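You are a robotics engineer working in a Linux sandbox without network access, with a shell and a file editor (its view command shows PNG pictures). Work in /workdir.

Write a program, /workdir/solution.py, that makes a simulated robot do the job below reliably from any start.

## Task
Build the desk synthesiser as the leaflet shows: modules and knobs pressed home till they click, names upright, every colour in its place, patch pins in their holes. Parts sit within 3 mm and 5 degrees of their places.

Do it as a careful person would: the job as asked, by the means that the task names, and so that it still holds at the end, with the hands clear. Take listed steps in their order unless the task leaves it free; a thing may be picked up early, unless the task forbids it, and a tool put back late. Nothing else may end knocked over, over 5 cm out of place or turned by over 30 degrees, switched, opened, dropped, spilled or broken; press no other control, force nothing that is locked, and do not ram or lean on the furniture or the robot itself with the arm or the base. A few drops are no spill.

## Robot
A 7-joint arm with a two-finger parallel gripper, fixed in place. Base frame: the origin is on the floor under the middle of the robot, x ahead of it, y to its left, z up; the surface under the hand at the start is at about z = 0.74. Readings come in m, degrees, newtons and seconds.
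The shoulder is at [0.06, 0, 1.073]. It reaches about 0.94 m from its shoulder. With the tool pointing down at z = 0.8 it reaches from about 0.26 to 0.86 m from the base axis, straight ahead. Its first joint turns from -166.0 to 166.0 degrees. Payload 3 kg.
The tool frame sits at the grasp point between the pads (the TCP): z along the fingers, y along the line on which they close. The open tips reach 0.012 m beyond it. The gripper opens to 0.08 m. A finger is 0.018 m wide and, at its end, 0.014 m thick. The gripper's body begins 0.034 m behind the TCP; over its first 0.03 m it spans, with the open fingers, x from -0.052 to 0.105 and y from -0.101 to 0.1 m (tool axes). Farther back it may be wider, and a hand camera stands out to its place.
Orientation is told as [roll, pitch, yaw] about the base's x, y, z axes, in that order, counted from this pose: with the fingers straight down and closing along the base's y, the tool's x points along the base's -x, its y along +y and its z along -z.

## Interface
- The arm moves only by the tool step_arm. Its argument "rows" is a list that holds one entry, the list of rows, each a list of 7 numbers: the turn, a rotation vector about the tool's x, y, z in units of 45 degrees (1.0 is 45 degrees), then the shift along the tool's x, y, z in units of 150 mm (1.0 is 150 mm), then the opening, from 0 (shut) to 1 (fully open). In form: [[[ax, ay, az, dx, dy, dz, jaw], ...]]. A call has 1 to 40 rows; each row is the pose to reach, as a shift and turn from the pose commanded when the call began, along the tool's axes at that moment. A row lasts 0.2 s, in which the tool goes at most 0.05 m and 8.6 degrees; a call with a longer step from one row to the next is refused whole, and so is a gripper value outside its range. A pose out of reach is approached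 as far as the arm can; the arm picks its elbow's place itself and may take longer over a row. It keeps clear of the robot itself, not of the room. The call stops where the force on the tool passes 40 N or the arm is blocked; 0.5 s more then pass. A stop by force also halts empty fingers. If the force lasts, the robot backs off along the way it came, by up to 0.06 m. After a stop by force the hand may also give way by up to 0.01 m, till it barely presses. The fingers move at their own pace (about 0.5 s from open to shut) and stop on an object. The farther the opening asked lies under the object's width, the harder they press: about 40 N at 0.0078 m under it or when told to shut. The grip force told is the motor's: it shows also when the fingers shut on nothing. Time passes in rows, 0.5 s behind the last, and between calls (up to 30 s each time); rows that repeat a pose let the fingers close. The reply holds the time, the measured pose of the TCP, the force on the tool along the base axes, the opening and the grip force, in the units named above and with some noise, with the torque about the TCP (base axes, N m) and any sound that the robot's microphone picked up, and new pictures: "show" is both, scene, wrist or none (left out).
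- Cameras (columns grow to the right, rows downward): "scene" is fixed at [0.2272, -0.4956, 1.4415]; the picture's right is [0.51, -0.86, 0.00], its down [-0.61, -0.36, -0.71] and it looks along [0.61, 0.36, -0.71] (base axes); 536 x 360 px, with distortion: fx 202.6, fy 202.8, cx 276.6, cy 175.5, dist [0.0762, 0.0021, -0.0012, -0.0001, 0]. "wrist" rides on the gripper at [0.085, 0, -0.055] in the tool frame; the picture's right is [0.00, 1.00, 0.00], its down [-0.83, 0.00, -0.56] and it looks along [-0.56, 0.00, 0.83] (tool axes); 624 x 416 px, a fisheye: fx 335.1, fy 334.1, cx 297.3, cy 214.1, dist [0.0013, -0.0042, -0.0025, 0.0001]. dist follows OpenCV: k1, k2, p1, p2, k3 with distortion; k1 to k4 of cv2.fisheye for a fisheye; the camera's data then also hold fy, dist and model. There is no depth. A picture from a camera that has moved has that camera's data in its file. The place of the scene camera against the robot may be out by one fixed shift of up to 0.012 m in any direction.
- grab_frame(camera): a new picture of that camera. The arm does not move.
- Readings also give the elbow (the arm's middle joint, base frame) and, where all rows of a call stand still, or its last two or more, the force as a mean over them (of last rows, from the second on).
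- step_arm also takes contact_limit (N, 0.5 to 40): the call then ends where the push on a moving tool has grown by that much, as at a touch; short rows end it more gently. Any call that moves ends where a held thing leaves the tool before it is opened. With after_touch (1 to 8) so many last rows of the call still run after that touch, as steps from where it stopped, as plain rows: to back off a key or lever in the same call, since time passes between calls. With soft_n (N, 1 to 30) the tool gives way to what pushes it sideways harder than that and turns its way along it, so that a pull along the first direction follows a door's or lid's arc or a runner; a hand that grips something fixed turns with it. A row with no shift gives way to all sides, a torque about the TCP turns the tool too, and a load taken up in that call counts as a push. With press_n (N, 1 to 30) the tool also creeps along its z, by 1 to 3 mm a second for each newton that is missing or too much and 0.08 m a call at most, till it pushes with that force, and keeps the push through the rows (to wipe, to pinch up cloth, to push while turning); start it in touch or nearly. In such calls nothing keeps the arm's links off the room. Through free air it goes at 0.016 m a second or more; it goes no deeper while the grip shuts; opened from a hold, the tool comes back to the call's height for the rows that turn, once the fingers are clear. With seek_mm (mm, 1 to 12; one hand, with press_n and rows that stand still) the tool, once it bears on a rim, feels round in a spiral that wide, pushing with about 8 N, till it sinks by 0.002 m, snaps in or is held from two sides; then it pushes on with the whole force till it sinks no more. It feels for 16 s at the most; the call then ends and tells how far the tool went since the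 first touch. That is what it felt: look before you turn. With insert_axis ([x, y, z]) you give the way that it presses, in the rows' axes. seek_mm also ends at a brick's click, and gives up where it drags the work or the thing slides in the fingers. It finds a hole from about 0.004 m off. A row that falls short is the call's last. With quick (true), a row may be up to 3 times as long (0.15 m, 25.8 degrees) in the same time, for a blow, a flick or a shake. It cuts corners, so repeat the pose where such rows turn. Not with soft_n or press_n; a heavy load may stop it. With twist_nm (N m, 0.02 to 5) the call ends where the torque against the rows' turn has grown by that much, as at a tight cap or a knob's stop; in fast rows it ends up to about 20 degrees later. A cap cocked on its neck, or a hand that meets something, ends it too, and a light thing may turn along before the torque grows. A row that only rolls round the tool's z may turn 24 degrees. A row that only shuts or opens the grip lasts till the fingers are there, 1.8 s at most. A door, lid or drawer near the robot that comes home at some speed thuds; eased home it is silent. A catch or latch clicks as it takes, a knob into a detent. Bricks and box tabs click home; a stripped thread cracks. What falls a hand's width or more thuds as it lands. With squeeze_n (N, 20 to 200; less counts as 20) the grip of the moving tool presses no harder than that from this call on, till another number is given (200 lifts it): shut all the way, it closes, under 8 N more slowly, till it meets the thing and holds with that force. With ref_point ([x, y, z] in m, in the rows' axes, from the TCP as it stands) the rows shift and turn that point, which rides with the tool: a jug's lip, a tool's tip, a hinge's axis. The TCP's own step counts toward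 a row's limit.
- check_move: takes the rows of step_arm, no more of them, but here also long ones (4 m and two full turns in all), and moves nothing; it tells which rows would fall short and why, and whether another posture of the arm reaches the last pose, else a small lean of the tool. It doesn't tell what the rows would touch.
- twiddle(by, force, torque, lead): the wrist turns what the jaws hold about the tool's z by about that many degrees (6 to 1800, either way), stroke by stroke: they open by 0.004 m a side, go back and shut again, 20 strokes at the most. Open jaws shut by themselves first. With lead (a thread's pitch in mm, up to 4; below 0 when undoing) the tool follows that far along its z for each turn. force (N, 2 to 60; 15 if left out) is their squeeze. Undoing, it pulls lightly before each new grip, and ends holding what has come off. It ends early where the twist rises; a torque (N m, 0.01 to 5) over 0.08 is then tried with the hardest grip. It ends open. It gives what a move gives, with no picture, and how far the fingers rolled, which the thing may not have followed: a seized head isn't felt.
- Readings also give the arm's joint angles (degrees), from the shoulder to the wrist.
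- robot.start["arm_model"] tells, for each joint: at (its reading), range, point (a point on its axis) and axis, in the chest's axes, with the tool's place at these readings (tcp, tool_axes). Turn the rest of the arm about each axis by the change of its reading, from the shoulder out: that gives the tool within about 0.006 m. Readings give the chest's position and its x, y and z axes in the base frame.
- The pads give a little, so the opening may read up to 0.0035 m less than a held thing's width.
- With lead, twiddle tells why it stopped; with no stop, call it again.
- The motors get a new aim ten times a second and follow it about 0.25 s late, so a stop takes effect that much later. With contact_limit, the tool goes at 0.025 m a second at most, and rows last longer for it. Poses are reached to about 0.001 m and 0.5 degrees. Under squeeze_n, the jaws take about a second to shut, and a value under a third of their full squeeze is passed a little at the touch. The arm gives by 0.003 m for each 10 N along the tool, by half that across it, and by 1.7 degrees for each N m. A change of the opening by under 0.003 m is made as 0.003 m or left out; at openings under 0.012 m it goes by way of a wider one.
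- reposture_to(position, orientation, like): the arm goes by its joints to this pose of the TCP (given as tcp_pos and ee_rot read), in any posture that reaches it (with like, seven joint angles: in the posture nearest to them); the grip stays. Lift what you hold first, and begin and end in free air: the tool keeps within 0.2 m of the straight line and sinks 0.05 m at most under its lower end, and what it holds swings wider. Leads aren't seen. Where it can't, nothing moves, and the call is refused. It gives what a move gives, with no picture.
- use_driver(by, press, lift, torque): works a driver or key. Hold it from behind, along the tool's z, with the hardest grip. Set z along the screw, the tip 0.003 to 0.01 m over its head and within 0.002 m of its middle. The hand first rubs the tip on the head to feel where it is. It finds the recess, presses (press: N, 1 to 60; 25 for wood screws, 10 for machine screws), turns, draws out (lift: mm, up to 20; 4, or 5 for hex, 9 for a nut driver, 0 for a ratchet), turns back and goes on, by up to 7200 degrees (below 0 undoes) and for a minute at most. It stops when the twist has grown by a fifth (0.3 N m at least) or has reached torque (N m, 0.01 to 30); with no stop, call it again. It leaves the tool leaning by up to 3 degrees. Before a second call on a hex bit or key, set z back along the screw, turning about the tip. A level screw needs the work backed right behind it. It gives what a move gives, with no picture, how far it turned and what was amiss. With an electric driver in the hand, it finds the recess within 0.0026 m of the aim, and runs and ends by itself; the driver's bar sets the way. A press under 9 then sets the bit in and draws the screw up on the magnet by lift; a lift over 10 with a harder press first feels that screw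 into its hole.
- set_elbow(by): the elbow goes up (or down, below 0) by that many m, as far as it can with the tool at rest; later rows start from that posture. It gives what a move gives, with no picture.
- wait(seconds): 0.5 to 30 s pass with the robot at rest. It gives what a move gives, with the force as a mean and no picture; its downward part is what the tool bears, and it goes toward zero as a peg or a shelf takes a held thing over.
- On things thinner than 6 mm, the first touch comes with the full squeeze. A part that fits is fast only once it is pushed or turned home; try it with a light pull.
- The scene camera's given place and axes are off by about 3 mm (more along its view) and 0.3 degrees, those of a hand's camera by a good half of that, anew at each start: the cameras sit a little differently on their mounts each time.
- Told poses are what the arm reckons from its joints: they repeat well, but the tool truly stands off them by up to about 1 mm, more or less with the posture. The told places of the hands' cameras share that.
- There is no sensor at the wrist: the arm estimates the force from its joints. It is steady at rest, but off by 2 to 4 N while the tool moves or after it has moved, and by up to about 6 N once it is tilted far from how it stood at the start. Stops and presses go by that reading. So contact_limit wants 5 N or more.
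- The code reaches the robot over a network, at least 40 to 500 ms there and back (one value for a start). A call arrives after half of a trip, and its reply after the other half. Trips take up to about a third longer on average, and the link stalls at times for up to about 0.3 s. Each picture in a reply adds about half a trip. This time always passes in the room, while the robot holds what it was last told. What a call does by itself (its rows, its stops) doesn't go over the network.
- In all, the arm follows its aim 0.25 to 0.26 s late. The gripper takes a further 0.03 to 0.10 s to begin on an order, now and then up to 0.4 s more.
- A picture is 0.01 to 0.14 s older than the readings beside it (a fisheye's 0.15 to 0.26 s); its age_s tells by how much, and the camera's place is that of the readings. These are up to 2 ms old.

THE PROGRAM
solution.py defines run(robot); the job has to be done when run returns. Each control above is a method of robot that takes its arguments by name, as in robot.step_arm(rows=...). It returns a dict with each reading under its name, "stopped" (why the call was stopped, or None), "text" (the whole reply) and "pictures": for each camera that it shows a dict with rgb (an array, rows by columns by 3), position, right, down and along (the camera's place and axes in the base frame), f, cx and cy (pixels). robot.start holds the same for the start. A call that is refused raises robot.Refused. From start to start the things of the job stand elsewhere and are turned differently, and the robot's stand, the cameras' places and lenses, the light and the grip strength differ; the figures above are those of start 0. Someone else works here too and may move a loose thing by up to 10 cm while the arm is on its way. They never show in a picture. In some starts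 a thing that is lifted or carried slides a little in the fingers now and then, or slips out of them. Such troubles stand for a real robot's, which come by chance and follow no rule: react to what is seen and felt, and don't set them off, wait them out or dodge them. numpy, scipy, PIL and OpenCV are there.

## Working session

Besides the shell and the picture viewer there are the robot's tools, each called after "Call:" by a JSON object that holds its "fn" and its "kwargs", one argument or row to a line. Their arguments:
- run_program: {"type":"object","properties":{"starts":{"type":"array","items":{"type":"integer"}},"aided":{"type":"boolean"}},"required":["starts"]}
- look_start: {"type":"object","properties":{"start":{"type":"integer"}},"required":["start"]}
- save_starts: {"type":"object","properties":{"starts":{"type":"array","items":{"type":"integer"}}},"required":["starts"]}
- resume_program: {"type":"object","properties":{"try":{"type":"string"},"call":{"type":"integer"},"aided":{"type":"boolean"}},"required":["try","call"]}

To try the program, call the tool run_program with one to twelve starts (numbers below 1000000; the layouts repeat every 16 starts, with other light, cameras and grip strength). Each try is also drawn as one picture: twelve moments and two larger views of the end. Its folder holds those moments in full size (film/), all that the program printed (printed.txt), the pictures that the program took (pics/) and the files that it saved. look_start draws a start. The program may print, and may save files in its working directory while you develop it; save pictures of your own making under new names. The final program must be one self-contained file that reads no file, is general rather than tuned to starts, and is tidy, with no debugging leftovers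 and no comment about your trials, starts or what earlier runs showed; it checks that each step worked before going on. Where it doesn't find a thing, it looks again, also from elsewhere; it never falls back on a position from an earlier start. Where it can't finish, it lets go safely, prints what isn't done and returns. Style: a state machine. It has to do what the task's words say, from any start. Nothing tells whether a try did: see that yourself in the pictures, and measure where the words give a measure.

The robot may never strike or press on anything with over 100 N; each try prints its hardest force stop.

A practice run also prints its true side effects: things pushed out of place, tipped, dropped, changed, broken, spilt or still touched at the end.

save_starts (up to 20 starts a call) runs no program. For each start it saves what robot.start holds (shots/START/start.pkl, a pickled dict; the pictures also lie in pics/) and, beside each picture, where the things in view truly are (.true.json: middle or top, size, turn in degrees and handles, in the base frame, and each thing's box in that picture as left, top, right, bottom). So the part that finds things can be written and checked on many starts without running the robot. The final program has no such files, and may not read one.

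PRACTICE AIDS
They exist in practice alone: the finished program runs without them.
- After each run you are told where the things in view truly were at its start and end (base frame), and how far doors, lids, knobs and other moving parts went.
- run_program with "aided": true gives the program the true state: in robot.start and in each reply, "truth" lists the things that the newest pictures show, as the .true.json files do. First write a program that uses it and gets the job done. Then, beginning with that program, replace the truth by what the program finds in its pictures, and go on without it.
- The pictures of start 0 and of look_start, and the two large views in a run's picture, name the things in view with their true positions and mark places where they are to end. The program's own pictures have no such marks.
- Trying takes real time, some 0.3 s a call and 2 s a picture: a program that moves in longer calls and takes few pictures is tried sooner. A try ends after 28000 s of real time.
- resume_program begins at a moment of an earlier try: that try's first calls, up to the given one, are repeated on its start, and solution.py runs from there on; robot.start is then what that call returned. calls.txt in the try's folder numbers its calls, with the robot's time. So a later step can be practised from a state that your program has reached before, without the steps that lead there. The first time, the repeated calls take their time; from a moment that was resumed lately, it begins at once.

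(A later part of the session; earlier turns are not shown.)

```bash
cd /workdir && cat src/35_parts* src/40_room*
```

```text
def panel_colour(views, case):
    """The log colour of the patch panel between its holes."""
    points = spread(case.row, HOLES[[0, 1, 2, 4, 5, 6, 8, 9, 10]] + (0.011, -0.011))
    colours = [sample(view.log, view.project(points[view.sees(points)])) for view in views
               if view.sees(points).any()]
    colours = np.concatenate(colours)
    unclipped = colours[colours.max(1) < np.log(250)]
    return np.median(unclipped if len(unclipped) > 5 else colours, 0)


# ------------------------------------------------------------------------------- the modules

def module_seeds(views, colour):
    """Rough poses of panels of this colour, with scores, the best first."""
    step = 0.004
    shape = Drawing(MODULE_HALF + 0.012, step, (-0.6,))
    shape.box(0, 0, MODULE_HALF, (1.0,))
    seeds = []
    for view in views:
        frame = Frame(*view.on_level(view.middle - (0, 30), BOARD + MODULE_HEIGHT), 0.0)
        plan, seen = view.plan(view.tints[colour], frame, (0.45, 0.45), step)
        x, y = plan_axes((0.45, 0.45), step)
        scores = []
        for yaw in range(0, 180, 10):
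            kernel = np.pad(shape.image[..., 0], ((4, 4), (14, 14)))
            middle = (np.array(kernel.shape[::-1]) - 1) / 2
            kernel = cv2.warpAffine(kernel, cv2.getRotationMatrix2D(tuple(middle), -yaw, 1.0),
                                    kernel.shape[::-1])
            scores.append(cv2.filter2D(plan * seen, -1, kernel / kernel[kernel > 0].sum()))
        best = np.max(scores, 0)
        for row, column in peaks(best, 0.3, 15):
            yaw = 10.0 * np.argmax([score[row, column] for score in scores])
            seeds.append((float(best[row, column]), Frame(*frame.at(x[column], y[row]), yaw)))
    return sorted(seeds, key=lambda item: -item[0])


def peaks(image, least, size):
    return np.argwhere((image > least) & (image == ndimage.maximum_filter(image, size)))


def fit_module(views, module, colour, play, rise=0.0):
    """The panel's pose that best suits these views, with its score; either end may be the name."""
    edge, edge_normals = outline(MODULE_HALF, 0.008)
    tab, tab_normals = outline(TAB_HALF, 0.005)
    points, normals = np.concatenate([edge, tab]), np.concatenate([edge_normals, tab_normals])
    lift = np.append(np.zeros(len(edge)), np.full(len(tab), TAB_HEIGHT))[:, None] * UP

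    def score(poses, slack):
        inner, outer = (tint_score(views, spread(poses, edge + side * (0.002 + slack) * edge_normals), colour)
                        for side in (-1, 1))
        sharp = edge_score(views, spread(poses, points) + lift, spread(poses * (0, 0, 0, 1), normals), slack)
        return 0.5 * (sharp + inner - 0.5 * outer)

    row, quality = climb(score, module.row, (play, play, rise, 700 * play), slack=play / 3, rounds=11)
    return quality, Frame(*row)


def name_lead(views, module):
    """Above 0 where the name lies at the frame's +y end and the jacks at the other, else below 0."""
    middle = lattice(np.linspace(-0.005, 0.005, 21), np.linspace(0.053, 0.059, 7))
    busy = []
    for end in (1, -1):
        points = spread(module.row, end * middle)
        busy.append(np.mean([sample(view.log, view.project(points)).mean(1).std() + 0.01
                             for view in views if view.sees(points).all()] or [np.nan]))
    return float(np.nan_to_num(np.log(busy[0] / busy[1])))


# ---------------------------------------------------------------------------- knobs and pins

KINDS = {'red': ('knob', 'pin'), 'black': ('knob',), 'cream': ('knob',),
         'yellow': ('pin',), 'green': ('pin',)}


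@dataclass(eq=False)
class Part:
    """A knob or a pin's head, its axis toward the end that goes in; or a panel, toward its name."""
    kind: str
    colour: str
    centre: np.ndarray
    axis: np.ndarray
    quality: float = 0.0
    way_known: bool = False
    failures: int = 0

    @property
    def frame(self):
        """The frame at the centre that has its x along the axis."""
        return Frame(*self.centre, float(bearing(self.axis)))

    @property
    def standing(self):
        return abs(self.axis[2]) > 0.9

    @property
    def foot(self):
        rise = abs(self.axis[2])
        return self.centre[2] - rise * LENGTH[self.kind] / 2 - math.sqrt(1 - rise ** 2) * RADIUS[self.kind]

    def overlaps(self, other):
        if (self.kind == 'module') != (other.kind == 'module'):
            return False
        return np.linalg.norm(self.centre - other.centre) < (0.035 if self.kind == 'module' else 0.0095)

    def bulk(self):
        """Points on the part's outside, enough to keep it clear of other things."""
        if self.kind == 'module':
            return spread(self.frame.row, outline(MODULE_HALF[::-1], 0.015)[0]) - MODULE_HEIGHT * UP
        tip = TIP_LENGTH if self.kind == 'pin' else 0.0
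        ends = self.centre + np.outer((-LENGTH[self.kind] / 2, LENGTH[self.kind] / 2 + tip), self.axis)
        return np.concatenate([ends + step for step in RADIUS[self.kind] * np.vstack([np.eye(3), -np.eye(3)])])


def cylinder_edges(view, centres, axes, radius, length):
    """A cylinder's outline and near rim as the view has them: points and outward normals."""
    toward = unit(view.position - centres)[:, None]
    axes = axes[:, None] * np.where((axes[:, None] * toward).sum(-1, keepdims=True) < 0, -1, 1)
    facing = (axes * toward).sum(-1, keepdims=True)
    side = unit(np.cross(axes, toward))
    front, along = np.cross(side, axes), np.cross(side, toward) * -1
    arc = np.radians([15, 45, 75, 105, 135, 165])[:, None]
    points, normals = [], []
    for sign in (-1, 1):
        stations = length * np.linspace(-0.35, 0.35, 4)[:, None]
        points.append(stations * axes + sign * radius * side)
        normals.append(np.repeat(sign * side, len(stations), 1))
    for end, half in ((1, 1), (-1, -1), (1, -1)):
        points.append(end * length / 2 * axes + (radius - 0.0003) * (np.cos(arc) * side - half * np.sin(arc) * front))
        normals.append(unit(np.cos(arc) * facing * side + half * np.sin(arc) * along))
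    return centres[:, None] + np.concatenate(points, 1), np.concatenate(normals, 1)


def cylinder_score(views, kind, colour, rows, slack):
    """Rates rows of x, y, z, yaw and rise as poses of a part of this kind and colour."""
    centres, axes = rows[:, :3], heading(rows[:, 3], rows[:, 4])
    scores = []
    for view in views:
        points, normals = cylinder_edges(view, centres, axes, RADIUS[kind], LENGTH[kind])
        rim, outward = points[:, :20], normals[:, :20] * (0.0015 + slack)
        inner = np.concatenate([rim - outward, (rim + centres[:, None])[:, ::2] / 2], 1)
        tint = tint_score([view], inner, colour) - 0.8 * tint_score([view], rim + outward, colour)
        weights = np.where(np.arange(points.shape[1]) < 20, 1.0, 0.5)
        scores.append(0.65 * edge_score([view], points, normals, slack, weights) + 0.35 * tint)
    return np.mean(scores, 0)


def fit_part(views, colour, seed):
    """The knob or pin of this colour that best explains the views near the seed."""
    found = []
    for kind in KINDS[colour]:
        def score(rows, slack):
            return cylinder_score(views, kind, colour, rows, slack) - 0.001 * np.minimum(
                np.abs(rows[:, 4]), np.abs(90 - rows[:, 4]))

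        lying = [(*seed, yaw, 0) for yaw in range(0, 180, 15)]
        for start, scale in (((*seed, 0, 90), (0.003, 0.003, 0.005, 0, 0)),
                             (lying, (0.003, 0.003, 0.005, 15, 12))):
            row, quality = climb(score, start, scale, slack=0.001, count=100)
            found.append(Part(kind, colour, row[:3], heading(row[3], row[4]), quality))
    return max(found, key=lambda part: part.quality)


def part_seeds(views, frame, half):
    """Colours and rough places of the small blobs on which the views agree."""
    step = 0.002
    x, y = plan_axes(half, step)
    levels = DESK + np.array([0.008, 0.016, 0.026, 0.038, 0.052])
    colours = list(KINDS)
    images = [np.dstack([view.tints[colour] for colour in colours]) for view in views]
    blobs = []
    for z in levels:
        total, count = 0.0, 0
        for view, image in zip(views, images):
            plan, seen = view.plan(image, replace(frame, z=z), half, step)
            seen = cv2.erode(seen.astype(np.uint8), np.ones((9, 9)))[..., None]
            blob = cv2.GaussianBlur(plan, (0, 0), 2.0) - 1.2 * cv2.GaussianBlur(plan, (0, 0), 8.0)
            total, count = total + seen * np.log(np.maximum(blob, 0.02)), count + seen
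        blobs.append(np.exp(total / np.maximum(count, 1)) * (count >= min(2, len(views))))
    blobs = np.array(blobs)
    return [(colour, frame.at(x[column], y[row], levels[blobs[:, row, column, k].argmax()]))
            for k, colour in enumerate(colours) for row, column in peaks(blobs[..., k].max(0), 0.15, 7)]


def tip_lead(views, part):
    """Above 0 where a brass tip shows at the end that the axis points to, else below 0."""
    leads = []
    for end in (1, -1):
        stations = end * (LENGTH['pin'] / 2 + np.linspace(0.002, 0.010, 5))[:, None] * part.axis
        scores = []
        for view in views:
            side = unit(np.cross(part.axis, view.position - part.centre))
            normals = np.repeat([side, -side], len(stations), 0)
            points = part.centre + np.tile(stations, (2, 1)) + TIP_RADIUS * normals
            shifted = points + np.linspace(-0.0012, 0.0012, 7)[:, None, None] * side
            scores.append(edge_score([view], shifted, normals, 0.0).max())
        leads.append(np.mean(scores))
    return leads[0] - leads[1]


def bore_darkness(view, part, end):
    """How much darker the middle of a knob's end is than its rim; None if it is turned away."""
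    face, normal = part.centre + end * LENGTH['knob'] / 2 * part.axis, end * part.axis
    if normal @ unit(view.position - face) < 0.4 or not view.sees(face[None])[0]:
        return None
    first = unit(np.cross(normal, (0.3, 0.5, 0.8)))
    ring = heading(np.arange(0, 360, 30))[:, :2] @ np.array([first, np.cross(normal, first)])
    middle, rim = (np.median(sample(view.log, view.project(face + radius * ring)).mean(1))
                   for radius in (0.0012, 0.0052))
    return float(rim - middle)


# ---------------------------------------------------------------------------------- the room

AREA = Frame(0.45, 0.10, DESK, 0.0)
AREA_HALF = np.array([0.70, 0.95])


def sweep_levels(views, step):
    """Stereo on level planes: for each cell of the area, the height at which the views agree."""
    levels = np.concatenate([DESK + np.arange(-0.06, 0.14, 0.005), DESK + np.arange(0.14, 0.32, 0.01)])
    x, y = plan_axes(AREA_HALF, step)
    shape = (len(levels), len(y), len(x))
    total, squares, count = (np.zeros(shape, np.float32) for _ in range(3))
    for view in views:
        height = view.position[2] - DESK
        grey = cv2.GaussianBlur(view.log.mean(2), (0, 0), 0.35 * step * view.focal[0] / height)
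        aim = (view.on_level(view.middle - (0, 30), DESK) + view.position)[:2] / 2 - AREA.row[:2]
        columns, rows = (np.flatnonzero(np.abs(axis - at) < 1.1 * height) for axis, at in zip((x, y), aim))
        if min(len(columns), len(rows)) < 9:
            continue
        window = np.s_[rows[0]:rows[-1] + 1, columns[0]:columns[-1] + 1]
        ground = np.dstack([*np.meshgrid(AREA.x + x[columns], AREA.y + y[rows]), np.zeros((len(rows), len(columns)))])
        for k in np.flatnonzero(levels < DESK + 0.65 * height):
            pixels = view.project(ground + levels[k] * UP)
            plan = sample(grey, pixels)
            plan -= cv2.blur(plan, (7, 7))
            seen = cv2.erode(sample(view.clear, pixels, cv2.INTER_NEAREST), np.ones((7, 7)))
            plan *= seen / np.sqrt(cv2.blur(plan * plan, (7, 7)) + 1e-5)
            total[k][window] += plan
            squares[k][window] += plan * plan
            count[k][window] += seen
    agreement = (total ** 2 - squares) / (count * (count - 1) + 2)
    agreement = np.array([cv2.blur(layer, (7, 7)) for layer in agreement])
    return levels[agreement.argmax(0)], agreement.max(0)


def colour_spread(views, heights, step):
    """For each cell of the area, how far the views differ on its colour at these heights."""
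    x, y = plan_axes(AREA_HALF, step)
    points = np.dstack([*np.meshgrid(AREA.x + x, AREA.y + y), heights])
    total, squares, count = 0.0, 0.0, 1e-6
    for view in views:
        seen = view.sees(points)[..., None]
        colours = sample(view.log, view.project(points)) * seen
        total, squares, count = total + colours, squares + colours ** 2, count + seen
    return np.sqrt(np.abs(squares - total ** 2 / count) / np.maximum(count - 1, 1)).mean(-1)


def disc(cells):
    return cv2.getStructuringElement(cv2.MORPH_ELLIPSE, (2 * cells + 1,) * 2)


def cells_of(points, step):
    """Column and row, with fractions, of these points in a map of the area."""
    return (np.asarray(points)[..., :2] - AREA.row[:2] + step * np.round(AREA_HALF / step)) / step


def look_up(image, points, step):
    cells = np.clip(np.rint(cells_of(points, step)).astype(int), 0, np.array(image.shape[1::-1]) - 1)
    return image[cells[..., 1], cells[..., 0]]


def fill(image, corners, step, value):
    cv2.fillConvexPoly(image, np.rint(16 * cells_of(corners, step)).astype(np.int32), value, shift=4)


def box(frame, half, x=0.0, y=0.0):
    return spread(frame.row, np.array([(-1, -1), (1, -1), (1, 1), (-1, 1)]) * half + (x, y))


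def slabs(part):
    """A part as flat tops: pairs of a height and an outline."""
    frame, top = part.frame, part.centre[2]
    if part.kind == 'module':
        return [(top, box(frame, MODULE_HALF[::-1])), (top + TAB_HEIGHT, box(frame, TAB_HALF[::-1]))]
    pieces = [(0.0, RADIUS[part.kind], LENGTH[part.kind])]
    if part.kind == 'pin':
        pieces.append(((LENGTH['pin'] + TIP_LENGTH) / 2, TIP_RADIUS, TIP_LENGTH))
    rise, run = part.axis[2], np.linalg.norm(part.axis[:2])
    if part.standing:
        return [(top + rise * along + length / 2, part.centre + radius * heading(np.arange(0, 360, 22.5)))
                for along, radius, length in pieces]
    return [(top + rise * along + abs(rise) * length / 2 + radius,
             box(frame, (length / 2, radius), run * along)) for along, radius, length in pieces]


class Room:
    """What is known of the desk, the furniture round it and the things on it."""

    COARSE = 0.004

    def __init__(self):
        shape = [len(axis) for axis in plan_axes(AREA_HALF, self.COARSE)][::-1]
        self.desk = np.ones(shape, np.uint8)
        self.furniture = np.full(shape, DESK, np.float32)
        self.case = None
        self.tray = None
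        self.loose = []
        self.fitted = []

    def chart(self, views):
        """Finds the desk top and what stands higher round it."""
        level, agreement = sweep_levels(views, self.COARSE)
        sure = agreement > 0.3
        bare, desk = (cv2.morphologyEx(np.uint8(sure & (level > DESK - 0.012) & (level < DESK + rise)),
                                       cv2.MORPH_OPEN, disc(2)) for rise in (0.012, 0.056))
        for _, corners in self.ground_tops():
            fill(bare, corners, self.COARSE, 1)
        labels, _ = ndimage.label(cv2.morphologyEx(desk | bare, cv2.MORPH_CLOSE, disc(12)))
        self.desk = np.uint8(ndimage.binary_fill_holes(labels == look_up(labels, self.case.at(), self.COARSE)))
        high = sure & (level > DESK + 0.02) & (colour_spread(views, level, self.COARSE) < 0.2)
        labels, _ = ndimage.label(cv2.morphologyEx(np.uint8(high), cv2.MORPH_OPEN, disc(1)))
        high &= (labels > 0) & (np.bincount(labels.ravel())[labels] >= 40)
        heights = cv2.medianBlur(np.float32(np.where(high, level, DESK)), 3)
        heights = cv2.morphologyEx(heights, cv2.MORPH_CLOSE, disc(10))
        self.furniture = np.where(cv2.morphologyEx(bare, cv2.MORPH_CLOSE, disc(12)), np.float32(DESK), heights)
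        for part in self.loose:
            self.clear_round(part)

    def clear_round(self, part):
        """Takes a part off the chart, on which it would pass for furniture."""
        half = MODULE_HALF[::-1] + 0.045 if part.kind == 'module' else (0.02, 0.02)
        fill(self.furniture, box(part.frame, half), self.COARSE, DESK)

    def on_desk(self, point, beyond):
        """Whether the point lies on the desk or no farther than this beyond it."""
        return bool(look_up(cv2.dilate(self.desk, disc(round(beyond / self.COARSE))), point, self.COARSE))

    def ground_tops(self):
        tops = []
        if self.case:
            tops += [(MODULE_PANEL, box(self.case, (0.116, CASE_HALF[1]), -0.052)),
                     (PATCH_PANEL, box(self.case, CASE_HALF))]
            tops += [(DESK + 0.044, box(self.case, (0.006, CASE_HALF[1] + 0.001), x)) for x in (-0.174, 0.174)]
        if self.tray:
            middle = TRAY_HALF - RIM_WIDTH / 2
            tops += [(BOARD, box(self.tray, TRAY_HALF)), (BLOCK, box(self.tray, BLOCK_HALF, 0, BLOCK_Y))]
            for side in (-1, 1):
                tops += [(RIM, box(self.tray, (RIM_WIDTH / 2, TRAY_HALF[1]), side * middle[0])),
                         (RIM, box(self.tray, (TRAY_HALF[0], RIM_WIDTH / 2), 0, side * middle[1]))]
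        return tops

    def tops(self, without=None):
        parts = [part for part in self.loose if part is not without]
        parts += [seat.part(self.case) for seat in self.fitted]
        return self.ground_tops() + [slab for part in parts for slab in slabs(part)]

    def ground_under(self, point):
        """The height of the desk, tray or case at this point."""
        return max([DESK] + [z for z, corners in self.ground_tops() if cv2.pointPolygonTest(
            np.float32(corners[:, :2]), (float(point[0]), float(point[1])), False) >= 0])

    def hole_at(self, point):
        """Whether the block or the patch panel has a hole under this point."""
        return any(np.linalg.norm(frame.local(point) - holes, axis=1).min() < 0.003
                   for frame, holes in ((self.tray, BLOCK_HOLES), (self.case, HOLES)))

    def block_homes(self, pin):
        """The pin as it would stand in each of the block's free holes."""
        homes = [replace(pin, centre=self.tray.at(*hole, BLOCK + LENGTH['pin'] / 2), axis=-UP) for hole in BLOCK_HOLES]
        return [home for home in homes if all(np.linalg.norm(home.centre - part.centre) > 0.025 for part in self.loose)]


def prism(corners, spans, step):
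    """Points along a line in the tool's x and z, drawn out over these spans of its y."""
    corners = np.array(corners)
    edge = np.concatenate([np.linspace(a, b, 1 + math.ceil(np.linalg.norm(b - a) / step))
                           for a, b in zip(corners, corners[1:])])
    across = np.concatenate([np.linspace(a, b, 1 + math.ceil(abs(b - a) / step)) for a, b in spans])
    return np.array([(x, y, z) for x, z in edge for y in across])


def finger_points(opening, width):
    """Points of the pads and of the fingers above them, all the way from opening in to width."""
    def both(inner, outer):
        return [(side * (width / 2 + inner), side * (opening / 2 + outer)) for side in (-1, 1)]

    pads = prism([(-0.009, -0.008), (-0.009, 0.012), (0.009, 0.012), (0.009, -0.008)], both(0.0, 0.014), 0.002)
    shanks = [prism([(-0.010, top), (-0.010, end), (0.010, end), (0.010, top)], both(0.004, outer), 0.004)
              for top, end, outer in ((-0.018, -0.011, 0.020), (-0.034, -0.018, 0.027))]
    return pads, np.concatenate(shanks)


def lowest_edges(axes):
    """For each turn of the tool, the way from the TCP to the middle of the fingertips' lowest edge."""
    return 0.012 * axes[:, :, 2] - 0.009 * np.sign(axes[:, 2, :1].round(1)) * axes[:, :, 0]


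BODY = np.concatenate([
    prism([(-0.030, -0.075), (-0.020, -0.034), (0.020, -0.034), (0.030, -0.075)], [(-0.102, 0.102)], 0.008),
    prism([(-0.052, -0.083), (-0.052, -0.047), (-0.025, -0.047)], [(-0.014, 0.014)], 0.007),
    prism([(0.030, -0.090), (0.080, -0.068), (0.097, -0.051), (0.116, -0.071)], [(-0.014, 0.014)], 0.007)])
FLANGE = np.concatenate([
    prism([(-0.030, -0.10), (0.030, -0.10)], [(-0.102, 0.102)], 0.015),
    prism([(-0.055, -0.19), (-0.055, -0.11), (0.055, -0.11), (0.055, -0.19)], [(-0.07, 0.07)], 0.02)])


class Relief:
    """A height map of the room, to tell how low the hand may go."""

    FINE = 0.001

    def __init__(self, room, without=None):
        size = [len(axis) for axis in plan_axes(AREA_HALF, self.FINE)]
        self.heights = cv2.resize(room.furniture, size, interpolation=cv2.INTER_NEAREST)
        for z, corners in sorted(room.tops(without), key=lambda top: top[0]):
            fill(self.heights, corners, self.FINE, float(z))
        self.doubtful = np.where(room.desk, DESK, DESK + 0.16)
        self.widened = {}

    def height(self, points, margin):
        """The highest thing within the margin of each point."""
        step = self.FINE if margin < 0.005 else Room.COARSE
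        if margin not in self.widened:
            heights = self.heights if margin < 0.005 else cv2.dilate(self.heights, np.ones((5, 5)))[::4, ::4]
            self.widened[margin] = cv2.dilate(heights, disc(int(margin / step)))
        return look_up(self.widened[margin], points, step)

    def floor(self, places, axes, points, margin):
        """For each tool pose, the height of the tool at which one of these points would touch."""
        lows = []
        for first in range(0, len(places), 200):
            offsets = points @ axes[first:first + 200].transpose(0, 2, 1)
            lows.append((self.height(places[first:first + 200, None] + offsets, margin) - offsets[..., 2]).max(1))
        return np.concatenate(lows)

    def lowest(self, places, axes, opening, width, margin):
        """The least height of the tool that keeps the hand clear, the pads by this margin."""
        pads, shanks = finger_points(opening, width)
        return np.max([self.floor(places, axes, pads, margin) + 0.0007,
                       self.floor(places, axes, shanks, 0.002) + 0.002,
                       self.floor(places, axes, BODY, 0.005) + 0.002,
                       self.floor(places, axes, FLANGE, 0.008) + 0.01], 0)

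    def doubt(self, places, axes):
        """For each tool pose, the share of the hand that is low where the desk was not seen."""
        points = places[:, None] + np.concatenate([BODY[::7], FLANGE]) @ axes.transpose(0, 2, 1)
        return (points[..., 2] < look_up(self.doubtful, points, Room.COARSE)).mean(1)

    def arm_clear(self, kinematics, joints):
        """For each posture, whether the wrist and the forearm keep clear."""
        tcp, axes, points, _ = kinematics.forward(joints)
        links = np.stack([tcp - 0.2 * axes[:, :, 2], points[:, 5], (points[:, 5] + points[:, 3]) / 2], 1)
        return (links[..., 2] - 0.07 > self.height(links, 0.06)).all(1)
```

```bash
cd /workdir && cat src/45_plan* src/48_hand*
```

```text
# ---------------------------------------------------------------------------------- planning

TILTS = np.array([-32, -24, -16, -8, 0, 8, 16, 24, 32, 40, 45, 50], float)
TILT_RANGE = (-47.0, 59.0)
LEAST_HOLD = 0.15
SPARE_DEGREES = 7.0
PIN_SHORTFALL = 0.004


@dataclass(eq=False)
class Seat:
    """A place in the case's frame and the part that belongs there."""
    name: str
    kind: str
    colour: str
    x: float
    y: float
    base: 'Seat' = None
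    tries: int = 0

    def part(self, case):
        """The part as it sits when it is home."""
        z = {'module': MODULE_PANEL, 'knob': MODULE_PANEL + 0.0024 + LENGTH['knob'] / 2,
             'pin': PATCH_PANEL + LENGTH['pin'] / 2}[self.kind]
        axis = heading(case.yaw + 90.0) if self.kind == 'module' else -UP
        return Part(self.kind, self.colour, case.at(self.x, self.y, z), axis, way_known=True)


@dataclass
class Grasp:
    """A tool pose on a part, and the part's centre and axis in the tool's frame once it is held."""
    pose: Pose
    opening: float
    width: float
    centre: np.ndarray
    axis: np.ndarray
    value: float

    @property
    def lean(self):
        """The tilt of the tool at which the part's axis points straight down."""
        return -math.degrees(math.atan2(self.axis[0], self.axis[2]))


def hold(part, places, axes, endwise):
    """How well the pads would cover the part, from 0 to 1, for each tool pose."""
    if part.kind == 'module':
        line_points = part.centre + np.linspace(0.002, TAB_HEIGHT, 14)[:, None] * UP
    else:
        line_points = part.centre + np.arange(0.0005 - LENGTH[part.kind] / 2, LENGTH[part.kind] / 2, 0.001)[:, None] * part.axis
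    x, _, z = np.moveaxis((line_points - places[:, None]) @ axes, -1, 0)
    depth = np.minimum(0.009 - np.abs(x), np.minimum(0.012 - z, z + 0.008))
    if endwise:
        return 0.6 * ramp(depth.min(1), 0.0005, 0.005)
    return np.minimum(1.0, np.clip(depth, 0, 0.004).sum(1) / 0.048)


def grips(part, skew):
    """The ways to close on a part: yaws, width, middle of the grip, and whether end to end."""
    along = float(bearing(part.axis))
    if part.kind == 'module':
        return [((along, along + 180), 2 * TAB_HALF[0], part.centre, False)]
    if part.standing:
        return [(np.arange(0, 360, 15), 2 * RADIUS[part.kind], part.centre, False)]
    tip = TIP_LENGTH if part.kind == 'pin' else 0.0
    yaws = along + skew + np.array([0.0, 180.0])
    return [(yaws, 2 * RADIUS[part.kind], part.centre, False),
            (yaws + 90.0, LENGTH[part.kind] + tip, part.centre + tip / 2 * part.axis, True)]


class Planner:
    """Chooses how to take a part and where to bring it, for one state of the room."""

    def __init__(self, kinematics, room, without=None):
        self.kinematics, self.room = kinematics, room
        self.relief = Relief(room, without)

    def comfort(self, places, yaws, tilts):
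        """From 0 to 1 with the arm's ease in these poses, less for doubts; -inf where it can't."""
        joints, spare = self.kinematics.posture(places, yaws, tilts)
        fine = (spare > SPARE_DEGREES) & self.relief.arm_clear(self.kinematics, joints)
        doubt = self.relief.doubt(places, tool_axes(yaws, tilts))
        return np.where(fine, ramp(spare, 0, 20) - ramp(doubt, 0, 0.3), -np.inf)

    def grasps(self, part, skew=0.0):
        """The workable grasps of a part, the best first; closing jaws square it by the skew."""
        found = []
        upright = part.standing or part.kind == 'module'
        for yaws, width, middle, endwise in grips(part, skew):
            squared = replace(part, axis=Rotation.from_euler('z', 0 if endwise else skew, degrees=True).apply(part.axis))
            shifts = np.arange(-0.016, 0.0161, 0.0016)
            yaw, tilt, shift = lattice(yaws, TILTS, shifts).T
            axes = tool_axes(yaw, tilt)
            places = middle + shift[:, None] * heading(yaw)
            tips = part.centre[2] + 0.003 if part.kind == 'module' else part.foot + (0.004 if upright else 0.0007)
            places[:, 2] = tips - 0.012 * axes[:, 2, 2] + 0.009 * np.abs(axes[:, 2, 0])
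            ideal = hold(squared, places, axes, endwise).reshape(-1, len(shifts))
            keep = (ideal > np.maximum(LEAST_HOLD, 0.85 * upright * ideal.max(1, keepdims=True))).ravel()
            comfort = np.full(len(keep), -np.inf)
            comfort[keep] = self.comfort(places[keep], yaw[keep], tilt[keep])
            yaw, tilt, axes, places, comfort = (a[np.isfinite(comfort)] for a in (yaw, tilt, axes, places, comfort))
            for play, bonus in ((0.010, 0.15), (0.005, 0.0)) if len(yaw) else ():
                opening = width + play + (0.0 if endwise else 0.00035 * abs(skew))
                tight, roomy = places.copy(), places.copy()
                for raised, margin in ((tight, 0.001), (roomy, 0.003)):
                    raised[:, 2] = np.maximum(raised[:, 2], self.relief.lowest(places, axes, opening, width, margin))
                firm, safe = (hold(squared, raised, axes, endwise) for raised in (tight, roomy))
                off_centre = np.linalg.norm(np.cross(middle - tight, axes[:, :, 2]), axis=1)
                value = (np.sqrt(firm) + np.sqrt(safe) + bonus + 0.5 * comfort - 0.003 * np.abs(tilt)
                         - upright * (10 * off_centre + 0.01 * np.abs(tilt)) - 0.02 * abs(skew))
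                found += [Grasp(Pose(tight[i], yaw[i], tilt[i]), opening, width, (part.centre - tight[i]) @ axes[i],
                                squared.axis @ axes[i], value[i]) for i in np.flatnonzero(firm > LEAST_HOLD)]
        return sorted(found, key=lambda grasp: -grasp.value)

    def fitting(self, grasp, home):
        """The best tool pose that has the held part at its home, with its worth; or None."""
        if home.kind == 'module':
            turn = bearing(home.axis) - bearing(grasp.pose.axes @ grasp.axis)
            yaws, tilt = np.array([grasp.pose.yaw + turn]), grasp.pose.tilt
        elif abs(grasp.axis[1]) < 0.2 and TILT_RANGE[0] <= grasp.lean <= TILT_RANGE[1]:
            yaws, tilt = self.room.case.yaw + np.arange(0.0, 360.0, 15.0), grasp.lean
        else:
            return None
        tilts = np.full(len(yaws), tilt)
        axes = tool_axes(yaws, tilts)
        places = home.centre - axes @ grasp.centre
        tight, roomy = (places[:, 2] - self.relief.lowest(places, axes, grasp.width + play, grasp.width, margin)
                        for play, margin in ((0.005, 0.002), (0.008, 0.004)))
        allowed = PIN_SHORTFALL if home.kind == 'pin' else 0.0
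        places[:, 2] -= np.clip(tight, -allowed, 0.0)
        worth = 0.5 * self.comfort(places, yaws, tilts) + 0.5 * ramp(roomy, -0.006, 0.002)
        worth = np.where(tight >= -allowed, worth - 0.0002 * np.abs(wrap(yaws - grasp.pose.yaw)), -np.inf)
        best = worth.argmax()
        return (Pose(places[best], yaws[best], tilt), worth[best]) if np.isfinite(worth[best]) else None

    def direct(self, grasps, home):
        """The best of these grasps with which the part can go straight home; or None."""
        best, best_value, tried = None, -np.inf, {}
        for grasp in grasps:
            if grasp.value + 1.0 <= best_value:
                break
            hang = (round(grasp.pose.yaw) if home.kind == 'module' else 0, round(grasp.lean),
                    *np.round(grasp.centre / 0.001))
            if hang not in tried:
                tried[hang] = self.fitting(grasp, home)
            if tried[hang] and grasp.value + tried[hang][1] > best_value:
                best, best_value = grasp, grasp.value + tried[hang][1]
        return best

    def spots(self):
        """Free level places on the tray and on the desk beside it, the roomiest first."""
        room = self.room
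        flat = lattice(np.arange(-0.06, 0.25, 0.02), np.arange(-0.12, 0.03, 0.02))
        flat[:, 0] *= np.sign(room.tray.local(room.case.at())[0])
        points = spread(room.tray.row, flat)
        points[:, 2] = [room.ground_under(point) for point in points]
        inland = look_up(cv2.erode(room.desk, disc(12)), points, Room.COARSE) > 0
        points = points[inland & (points[:, 2] < RIM) & (self.relief.height(points, 0.028) < points[:, 2] + 0.001)]
        space = sum(self.relief.height(points, margin) < points[:, 2] + 0.004 for margin in (0.04, 0.06, 0.075))
        reach = np.abs(self.kinematics.radius(points) - 0.55)
        return points[np.argsort(-space - 1.5 * (points[:, 2] > DESK) + 10 * reach)]

    def resting(self, grasp, part):
        """The best tool pose in which to put the held part down for a better grasp; or None.

        Gives the pose, the part as it will lie, and the cost of what is then still to do.
        """
        tilts = np.arange(-34.0, 51.0, 2.0)
        rises = np.degrees(np.arcsin(np.clip((tool_axes(0.0, tilts) @ grasp.axis)[:, 2], -1, 1)))
        attitudes = [(0.0, 0.5, 28.0), (90.0, 2.0, 3.0)] + [(-90.0, 0.0, 5.0)] * (part.kind == 'knob')
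        costs = np.array([np.where(np.abs(rises - rise) <= slack, cost + np.abs(rises - rise) / 40, np.inf)
                          for rise, cost, slack in attitudes]) + np.abs(tilts) / 400
        attitude, index = np.unravel_index(costs.argmin(), costs.shape)
        spots = self.spots()[:12]
        if not np.isfinite(costs.min()) or not len(spots):
            return None
        rise, slope = attitudes[attitude][0], math.radians(rises[index])
        which, yaws = lattice(np.arange(len(spots)), np.arange(0.0, 360.0, 20.0)).T
        ground, tilts = spots[which.astype(int)], np.full(len(yaws), tilts[index])
        axes = tool_axes(yaws, tilts)
        below = abs(math.sin(slope)) * LENGTH[part.kind] / 2 + math.cos(slope) * RADIUS[part.kind]
        places = ground + (below + 0.0007) * UP - axes @ grasp.centre
        fall = np.maximum(0, self.relief.lowest(places, axes, grasp.width + 0.008, grasp.width, 0.003) - places[:, 2])
        places[:, 2] += fall
        worth = np.where(fall < 0.006, 0.5 * self.comfort(places, yaws, tilts) - 100 * fall - 0.03 * which, -np.inf)
        directions = heading(bearing(axes @ grasp.axis), rise)
        centres = ground + (RADIUS[part.kind] if rise == 0 else LENGTH[part.kind] / 2) * UP
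        if rise == 0:
            next_yaws, next_tilts = bearing(directions) + 180.0, np.full(len(yaws), 50.0)
            next_places = ground + 0.0165 * UP - 0.005 * directions
            blocked = np.max([self.relief.lowest(next_places, tool_axes(next_yaws + turn, next_tilts), 0.03, 0.012, 0.004)
                              for turn in (-8, 8)], 0) - next_places[:, 2]
            worth += np.maximum(self.comfort(next_places, next_yaws, next_tilts), -3) - 100 * np.maximum(blocked, 0)
        best = worth.argmax()
        if not np.isfinite(worth[best]):
            return None
        lying = replace(part, centre=centres[best], axis=directions[best])
        return Pose(places[best], yaws[best], tilts[best]), lying, costs.min()

    def indirect(self, grasps, part):
        """The best of these grasps with which the part can be put down elsewhere; or None."""
        best, best_value, tried = None, -np.inf, {}
        for grasp in grasps:
            if grasp.value <= best_value or len(tried) >= 12:
                break
            hang = (round(grasp.lean / 4), round(grasp.axis[1]))
            if hang not in tried:
                tried[hang] = self.resting(grasp, part)
            if tried[hang] and grasp.value - tried[hang][2] > best_value:
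                best, best_value = grasp, grasp.value - tried[hang][2]
        return best

    def rolling(self, part):
        """A pose of the shut fingertips on a lying part, and the shift that rolls it into the open."""
        along, crown = float(bearing(part.axis)), part.centre + RADIUS[part.kind] * UP
        way, yaws, tilts, behind = lattice((-90.0, 90.0), (along, along + 180.0), TILTS[np.abs(TILTS) < 35],
                                           np.arange(0.004, 0.0201, 0.002)).T
        sides, axes = heading(along + way), tool_axes(yaws, tilts)
        steps = np.arange(0.0, 0.04, 0.002)
        ahead = part.centre + (RADIUS[part.kind] + steps)[:, None] * sides[:, None]
        open_way = np.cumprod(self.relief.height(ahead, 0.004) < part.foot + 0.005, 1).sum(1) * 0.002
        rolled = np.minimum(behind - 0.002, open_way)
        places, shifts = crown + (0.014 - behind)[:, None] * sides - lowest_edges(axes), 2 * rolled[:, None] * sides
        clear = np.all([self.relief.lowest(places + share * shifts, axes, 0.0, 0.0, 0.001) < places[:, 2]
                        for share in (0.0, 0.5, 1.0)], 0)
        worth = 100 * rolled + 50 * open_way + 0.5 * self.comfort(places, yaws, tilts) - 0.01 * np.abs(tilts)
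        worth[~clear | (rolled < 0.002)] = -np.inf
        best = worth.argmax()
        return (Pose(places[best], yaws[best], tilts[best]), shifts[best]) if np.isfinite(worth[best]) else None


# ------------------------------------------------------------------- travelling and looking

LEAST_QUALITY = {'cream': 0.42, 'black': 0.48, 'red': 0.45, 'yellow': 0.45, 'green': 0.45}
BORE_DARKNESS = 0.13


class Pilot:
    """Takes the hand through the room, clear of all that is known to be there."""

    def __init__(self, arm, room):
        self.arm, self.room, self.kinematics = arm, room, arm.kinematics

    def travel(self, goal, load=None, **options):
        """Goes to a pose in free air; load holds points of a carried thing in the tool's frame."""
        relief = Relief(self.room)
        path = self.route(goal, relief, load)
        if path is None:
            self.unwind(goal)
            path = self.route(goal, relief, load)
        if path is None or not self.arm.run(path + path[-1:], **options):
            raise Hindered('the hand could not get there')

    def unwind(self, goal):
        """Draws the hand up and in, and there takes a posture that suits the goal."""
        start = self.arm.pose
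        if start.place[2] < DESK + 0.26:
            self.arm.go(start.at_height(DESK + 0.26))
        place = self.kinematics.shoulder + 0.5 * heading(self.kinematics.azimuth(start.place))
        turn = self.kinematics.azimuth(place) - self.kinematics.azimuth(goal.place)
        self.arm.reposture(Pose(place, goal.yaw + turn, goal.tilt / 2).at_height(DESK + 0.32))

    def route(self, goal, relief, load):
        """Poses to the goal that the arm can follow, with the turn made where it is able to."""
        start, kinematics = self.arm.pose, self.kinematics
        swing = (kinematics.azimuth(goal.place) - kinematics.azimuth(start.place)
                 - math.degrees(kinematics.posture_for(goal)[6] - self.arm.joints[6]))
        goal = replace(goal, yaw=start.yaw + swing + wrap(goal.yaw - start.yaw - swing))
        middle = (start.place + goal.place) / 2
        inward = middle + (0.55 - kinematics.radius(middle)) * heading(kinematics.azimuth(middle))
        for via in (None, goal.place, start.place, middle, inward):
            turning = [] if via is None else [replace(start, place=via), replace(goal, place=via)]
            corners = [start, *turning, goal]
            level = [start] + [pose for a, b in zip(corners, corners[1:]) for pose in line(a, b, 0.035)]
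            cruise = self.lifted(level, relief, load)
            path = line(start, cruise[0], 0.02) + cruise + cruise[-1:] + line(cruise[-1], goal, 0.02)
            if kinematics.follows(self.arm.joints, path):
                return path
        return None

    def lifted(self, poses, relief, load):
        """The poses raised so that the hand and its load pass over everything."""
        places, axes = np.array([pose.place for pose in poses]), np.array([pose.axes for pose in poses])
        points = np.concatenate([*(part[::5] for part in finger_points(self.arm.opening, self.arm.opening)),
                                 np.zeros((0, 3)) if load is None else load])
        needed = np.max([relief.floor(places, axes, points, 0.02) + 0.012,
                         DESK + 0.045 - (points @ axes.transpose(0, 2, 1))[..., 2].min(1),
                         relief.floor(places, axes, np.concatenate([BODY[::2], FLANGE]), 0.02) + 0.012], 0)
        apart = np.abs(np.subtract.outer(*[np.arange(len(poses))] * 2))
        heights = np.maximum(places[:, 2], (needed - 0.012 * np.maximum(apart - 1, 0)).max(1))
        return [pose.at_height(z) for pose, z in zip(poses, heights)]


def sighting(target, yaw, tilt, distance):
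    """The tool's place that has the target in the middle of the picture, at this distance."""
    return target - tool_axes(yaw, tilt) @ (CAMERA + distance * SIGHT)


def nearest(views, point, count):
    """So many of the views that show the point and its surroundings, the nearest first."""
    showing = [view for view in views if view.sees(point + 0.013 * heading(np.arange(0, 360, 60))).all()]
    return sorted(showing, key=lambda view: np.linalg.norm(view.position - point))[:count]


class Eyes:
    """Takes pictures with the hand camera and keeps the room's list of loose parts."""

    def __init__(self, pilot):
        self.pilot, self.arm, self.room, self.kinematics = pilot, pilot.arm, pilot.room, pilot.kinematics
        self.mount = np.zeros(6)
        self.white = None

    def adjust(self, views):
        for view in views:
            view.correct(self.mount)
            if self.white is not None:
                view.balance(self.white)
        return views

    def picture_from(self, pose):
        self.arm.opening = FULL_OPENING
        self.pilot.travel(pose, show='wrist')
        view = View(self.arm.reply['pictures']['wrist'], self.arm.width)
        drift = np.abs(self.arm.joints - self.kinematics.posture_for(pose)).max()
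        if drift > 0.35 and pose.place[2] > DESK + 0.13:
            self.arm.reposture(pose)
        return self.adjust([view])[0]

    def look(self, target, distance, sides=(0.0,), yaws=None, tilt=27.0):
        """Pictures of the target, stepping aside by these lengths; yaws come in order of liking."""
        kinematics, planner = self.kinematics, Planner(self.kinematics, self.room)
        if yaws is None:
            yaws = self.arm.pose.yaw + np.arange(0.0, 360.0, 30.0)
            yaws = yaws[np.argsort(np.abs(kinematics.roll(target, yaws) - math.degrees(self.arm.joints[6])))]
        yaw, side = lattice(yaws, sides).T
        axes, tilts = tool_axes(yaw, tilt), np.full(len(yaw), tilt)
        for back in np.arange(0.0, 0.3, 0.05):
            places = sighting(target - back * heading(kinematics.azimuth(target)), yaw, tilt, distance)
            places += side[:, None] * axes[:, :, 1]
            rise = np.maximum(0, planner.relief.lowest(places, axes, FULL_OPENING, FULL_OPENING, 0.02) + 0.03 - places[:, 2])
            places[:, 2] += rise
            worth = (planner.comfort(places, yaw, tilts) - 15 * rise).reshape(len(yaws), -1).min(1)
            if np.isfinite(worth).any():
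                first = len(sides) * (worth - 0.04 * np.arange(len(yaws))).argmax()
                return [self.picture_from(Pose(place, yaw[first], tilt)) for place in places[first:first + len(sides)]]
        raise Hindered('there is no place to look from')

    def look_at_case(self, sides=(0.0,)):
        """Pictures of the whole case, from which its pose is brought up to date."""
        case = self.room.case
        views = self.look(case.at(0.02, 0.0), 0.25, sides, case.yaw + np.array([90, -90, 60, -60, 120, -120, 0, 180]))
        fitted = fit_case(views, case, 0.005)
        if fitted is None:
            modules = sum(seat.kind == 'module' for seat in self.room.fitted)
            _, rough = search(views, lambda step: draw_case(step, modules), PATCH_PANEL)[0]
            fitted = fit_case(views, rough, 0.009)
        if fitted is not None:
            self.room.case = fit_case(views, fitted, 0.002) or fitted
        return views if fitted else None

    def note(self, found, stale):
        """Takes the found parts into the list, in place of the stale ones and of their doubles."""
        known = self.room.loose
        taken = [seat.part(self.room.case) for seat in self.room.fitted]
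        self.room.loose = [part for part in known if part not in stale]
        for part in sorted(found, key=lambda part: -part.quality):
            if any(part.overlaps(other) for other in taken):
                continue
            taken.append(part)
            part.failures = max([old.failures for old in known if part.overlaps(old)], default=0)
            self.room.loose = [old for old in self.room.loose if not part.overlaps(old)] + [part]

    def find_modules(self, views, colours, frame=None, reach=1.0):
        """Lists the loose modules of these colours that the views show within reach of the frame."""
        frame, found = frame or self.room.case, []
        for colour in colours:
            seeds = []
            for _, seed in module_seeds(views, colour):
                if (self.room.on_desk(seed.at(), 0.04) and frame.covers(seed.at(), reach) and len(seeds) < 4
                        and all(np.linalg.norm(seed.at() - other.at()) > 0.03 for other in seeds)
                        and not self.room.case.covers(seed.at(), CASE_HALF)):
                    seeds.append(seed)
            for seed in seeds:
                near = nearest(views, seed.at(), 3)
                if len(near) >= 2:
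                    quality, panel = fit_module(near, seed, colour, 0.006, rise=0.004)
                    lead = name_lead(near, panel)
                    if quality > 0.5 and 0.023 < panel.z - DESK < 0.04:
                        found.append(Part('module', colour, panel.at(), heading(panel.yaw + math.copysign(90, lead)),
                                          quality, way_known=abs(lead) > 0.3))
        self.note(found, [part for part in self.room.loose if part.kind == 'module' and part.colour in colours
                          and frame.covers(part.centre, reach)])

    def find_small_parts(self, views, frame, reach):
        """Lists the loose knobs and pins that the views show within reach of the frame."""
        found = []
        for colour, seed in part_seeds(views, frame, np.array([reach, reach]) + 0.02):
            near = nearest(views, seed, 3)
            if len(near) >= 2 and frame.covers(seed, reach) and self.room.on_desk(seed, 0.02):
                found.append(fit_part(near, colour, seed))
        found = [part for part in found if part.quality > LEAST_QUALITY[part.colour] and self.settle(part, views)]
        self.note(found, [part for part in self.room.loose if part.kind != 'module'
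                          and frame.covers(part.centre, reach - 0.01) and len(nearest(views, part.centre, 2)) == 2])

    def settle(self, part, views):
        """Sets a part on what lies under it and tells its ends apart; whether it rests there at all."""
        ground = self.room.ground_under(part.centre)
        gap = part.foot - ground
        if abs(gap) < 0.0025 and (part.standing or abs(part.axis[2]) < 0.1):
            part.centre[2] -= gap
        if part.standing:
            part.axis = UP if part.kind == 'pin' and not self.room.hole_at(part.centre) else -UP
        elif part.kind == 'pin':
            part.axis = part.axis * math.copysign(1, tip_lead(nearest(views, part.centre, 3) or views, part))
        part.way_known = part.kind == 'pin'
        return -0.006 < gap < (0.004 if part.standing else 0.012)

    def find_bore(self, knob, views):
        """Points the knob's axis at its bored end, looking along it if it lies on its side."""
        if not knob.standing:
            yaws = bearing(knob.axis) + np.array([0, 180, 20, -20, 160, -160, 40, -40, 140, -140])
            views = self.look(knob.centre, 0.17, yaws=yaws, tilt=-8.0)
        for end in (1, -1):
            darkness = [value for value in (bore_darkness(view, knob, end) for view in views) if value is not None]
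            if darkness:
                knob.axis = knob.axis * (end if np.mean(darkness) > BORE_DARKNESS else -end)
                knob.way_known = True
                return

    def in_place(self, views, home):
        """Whether the views show the part at its home."""
        if home.kind == 'module':
            panel = replace(home.frame, yaw=home.frame.yaw - 90.0)
            quality, seen = fit_module(views, panel, home.colour, 0.001)
            return quality > 0.5 and np.linalg.norm(seen.at() - panel.at()) < 0.003
        crown = home.centre + LENGTH[home.kind] / 2 * UP + 0.003 * heading(np.arange(0, 360, 45))
        return tint_score(views, crown, home.colour) > 0.3
```

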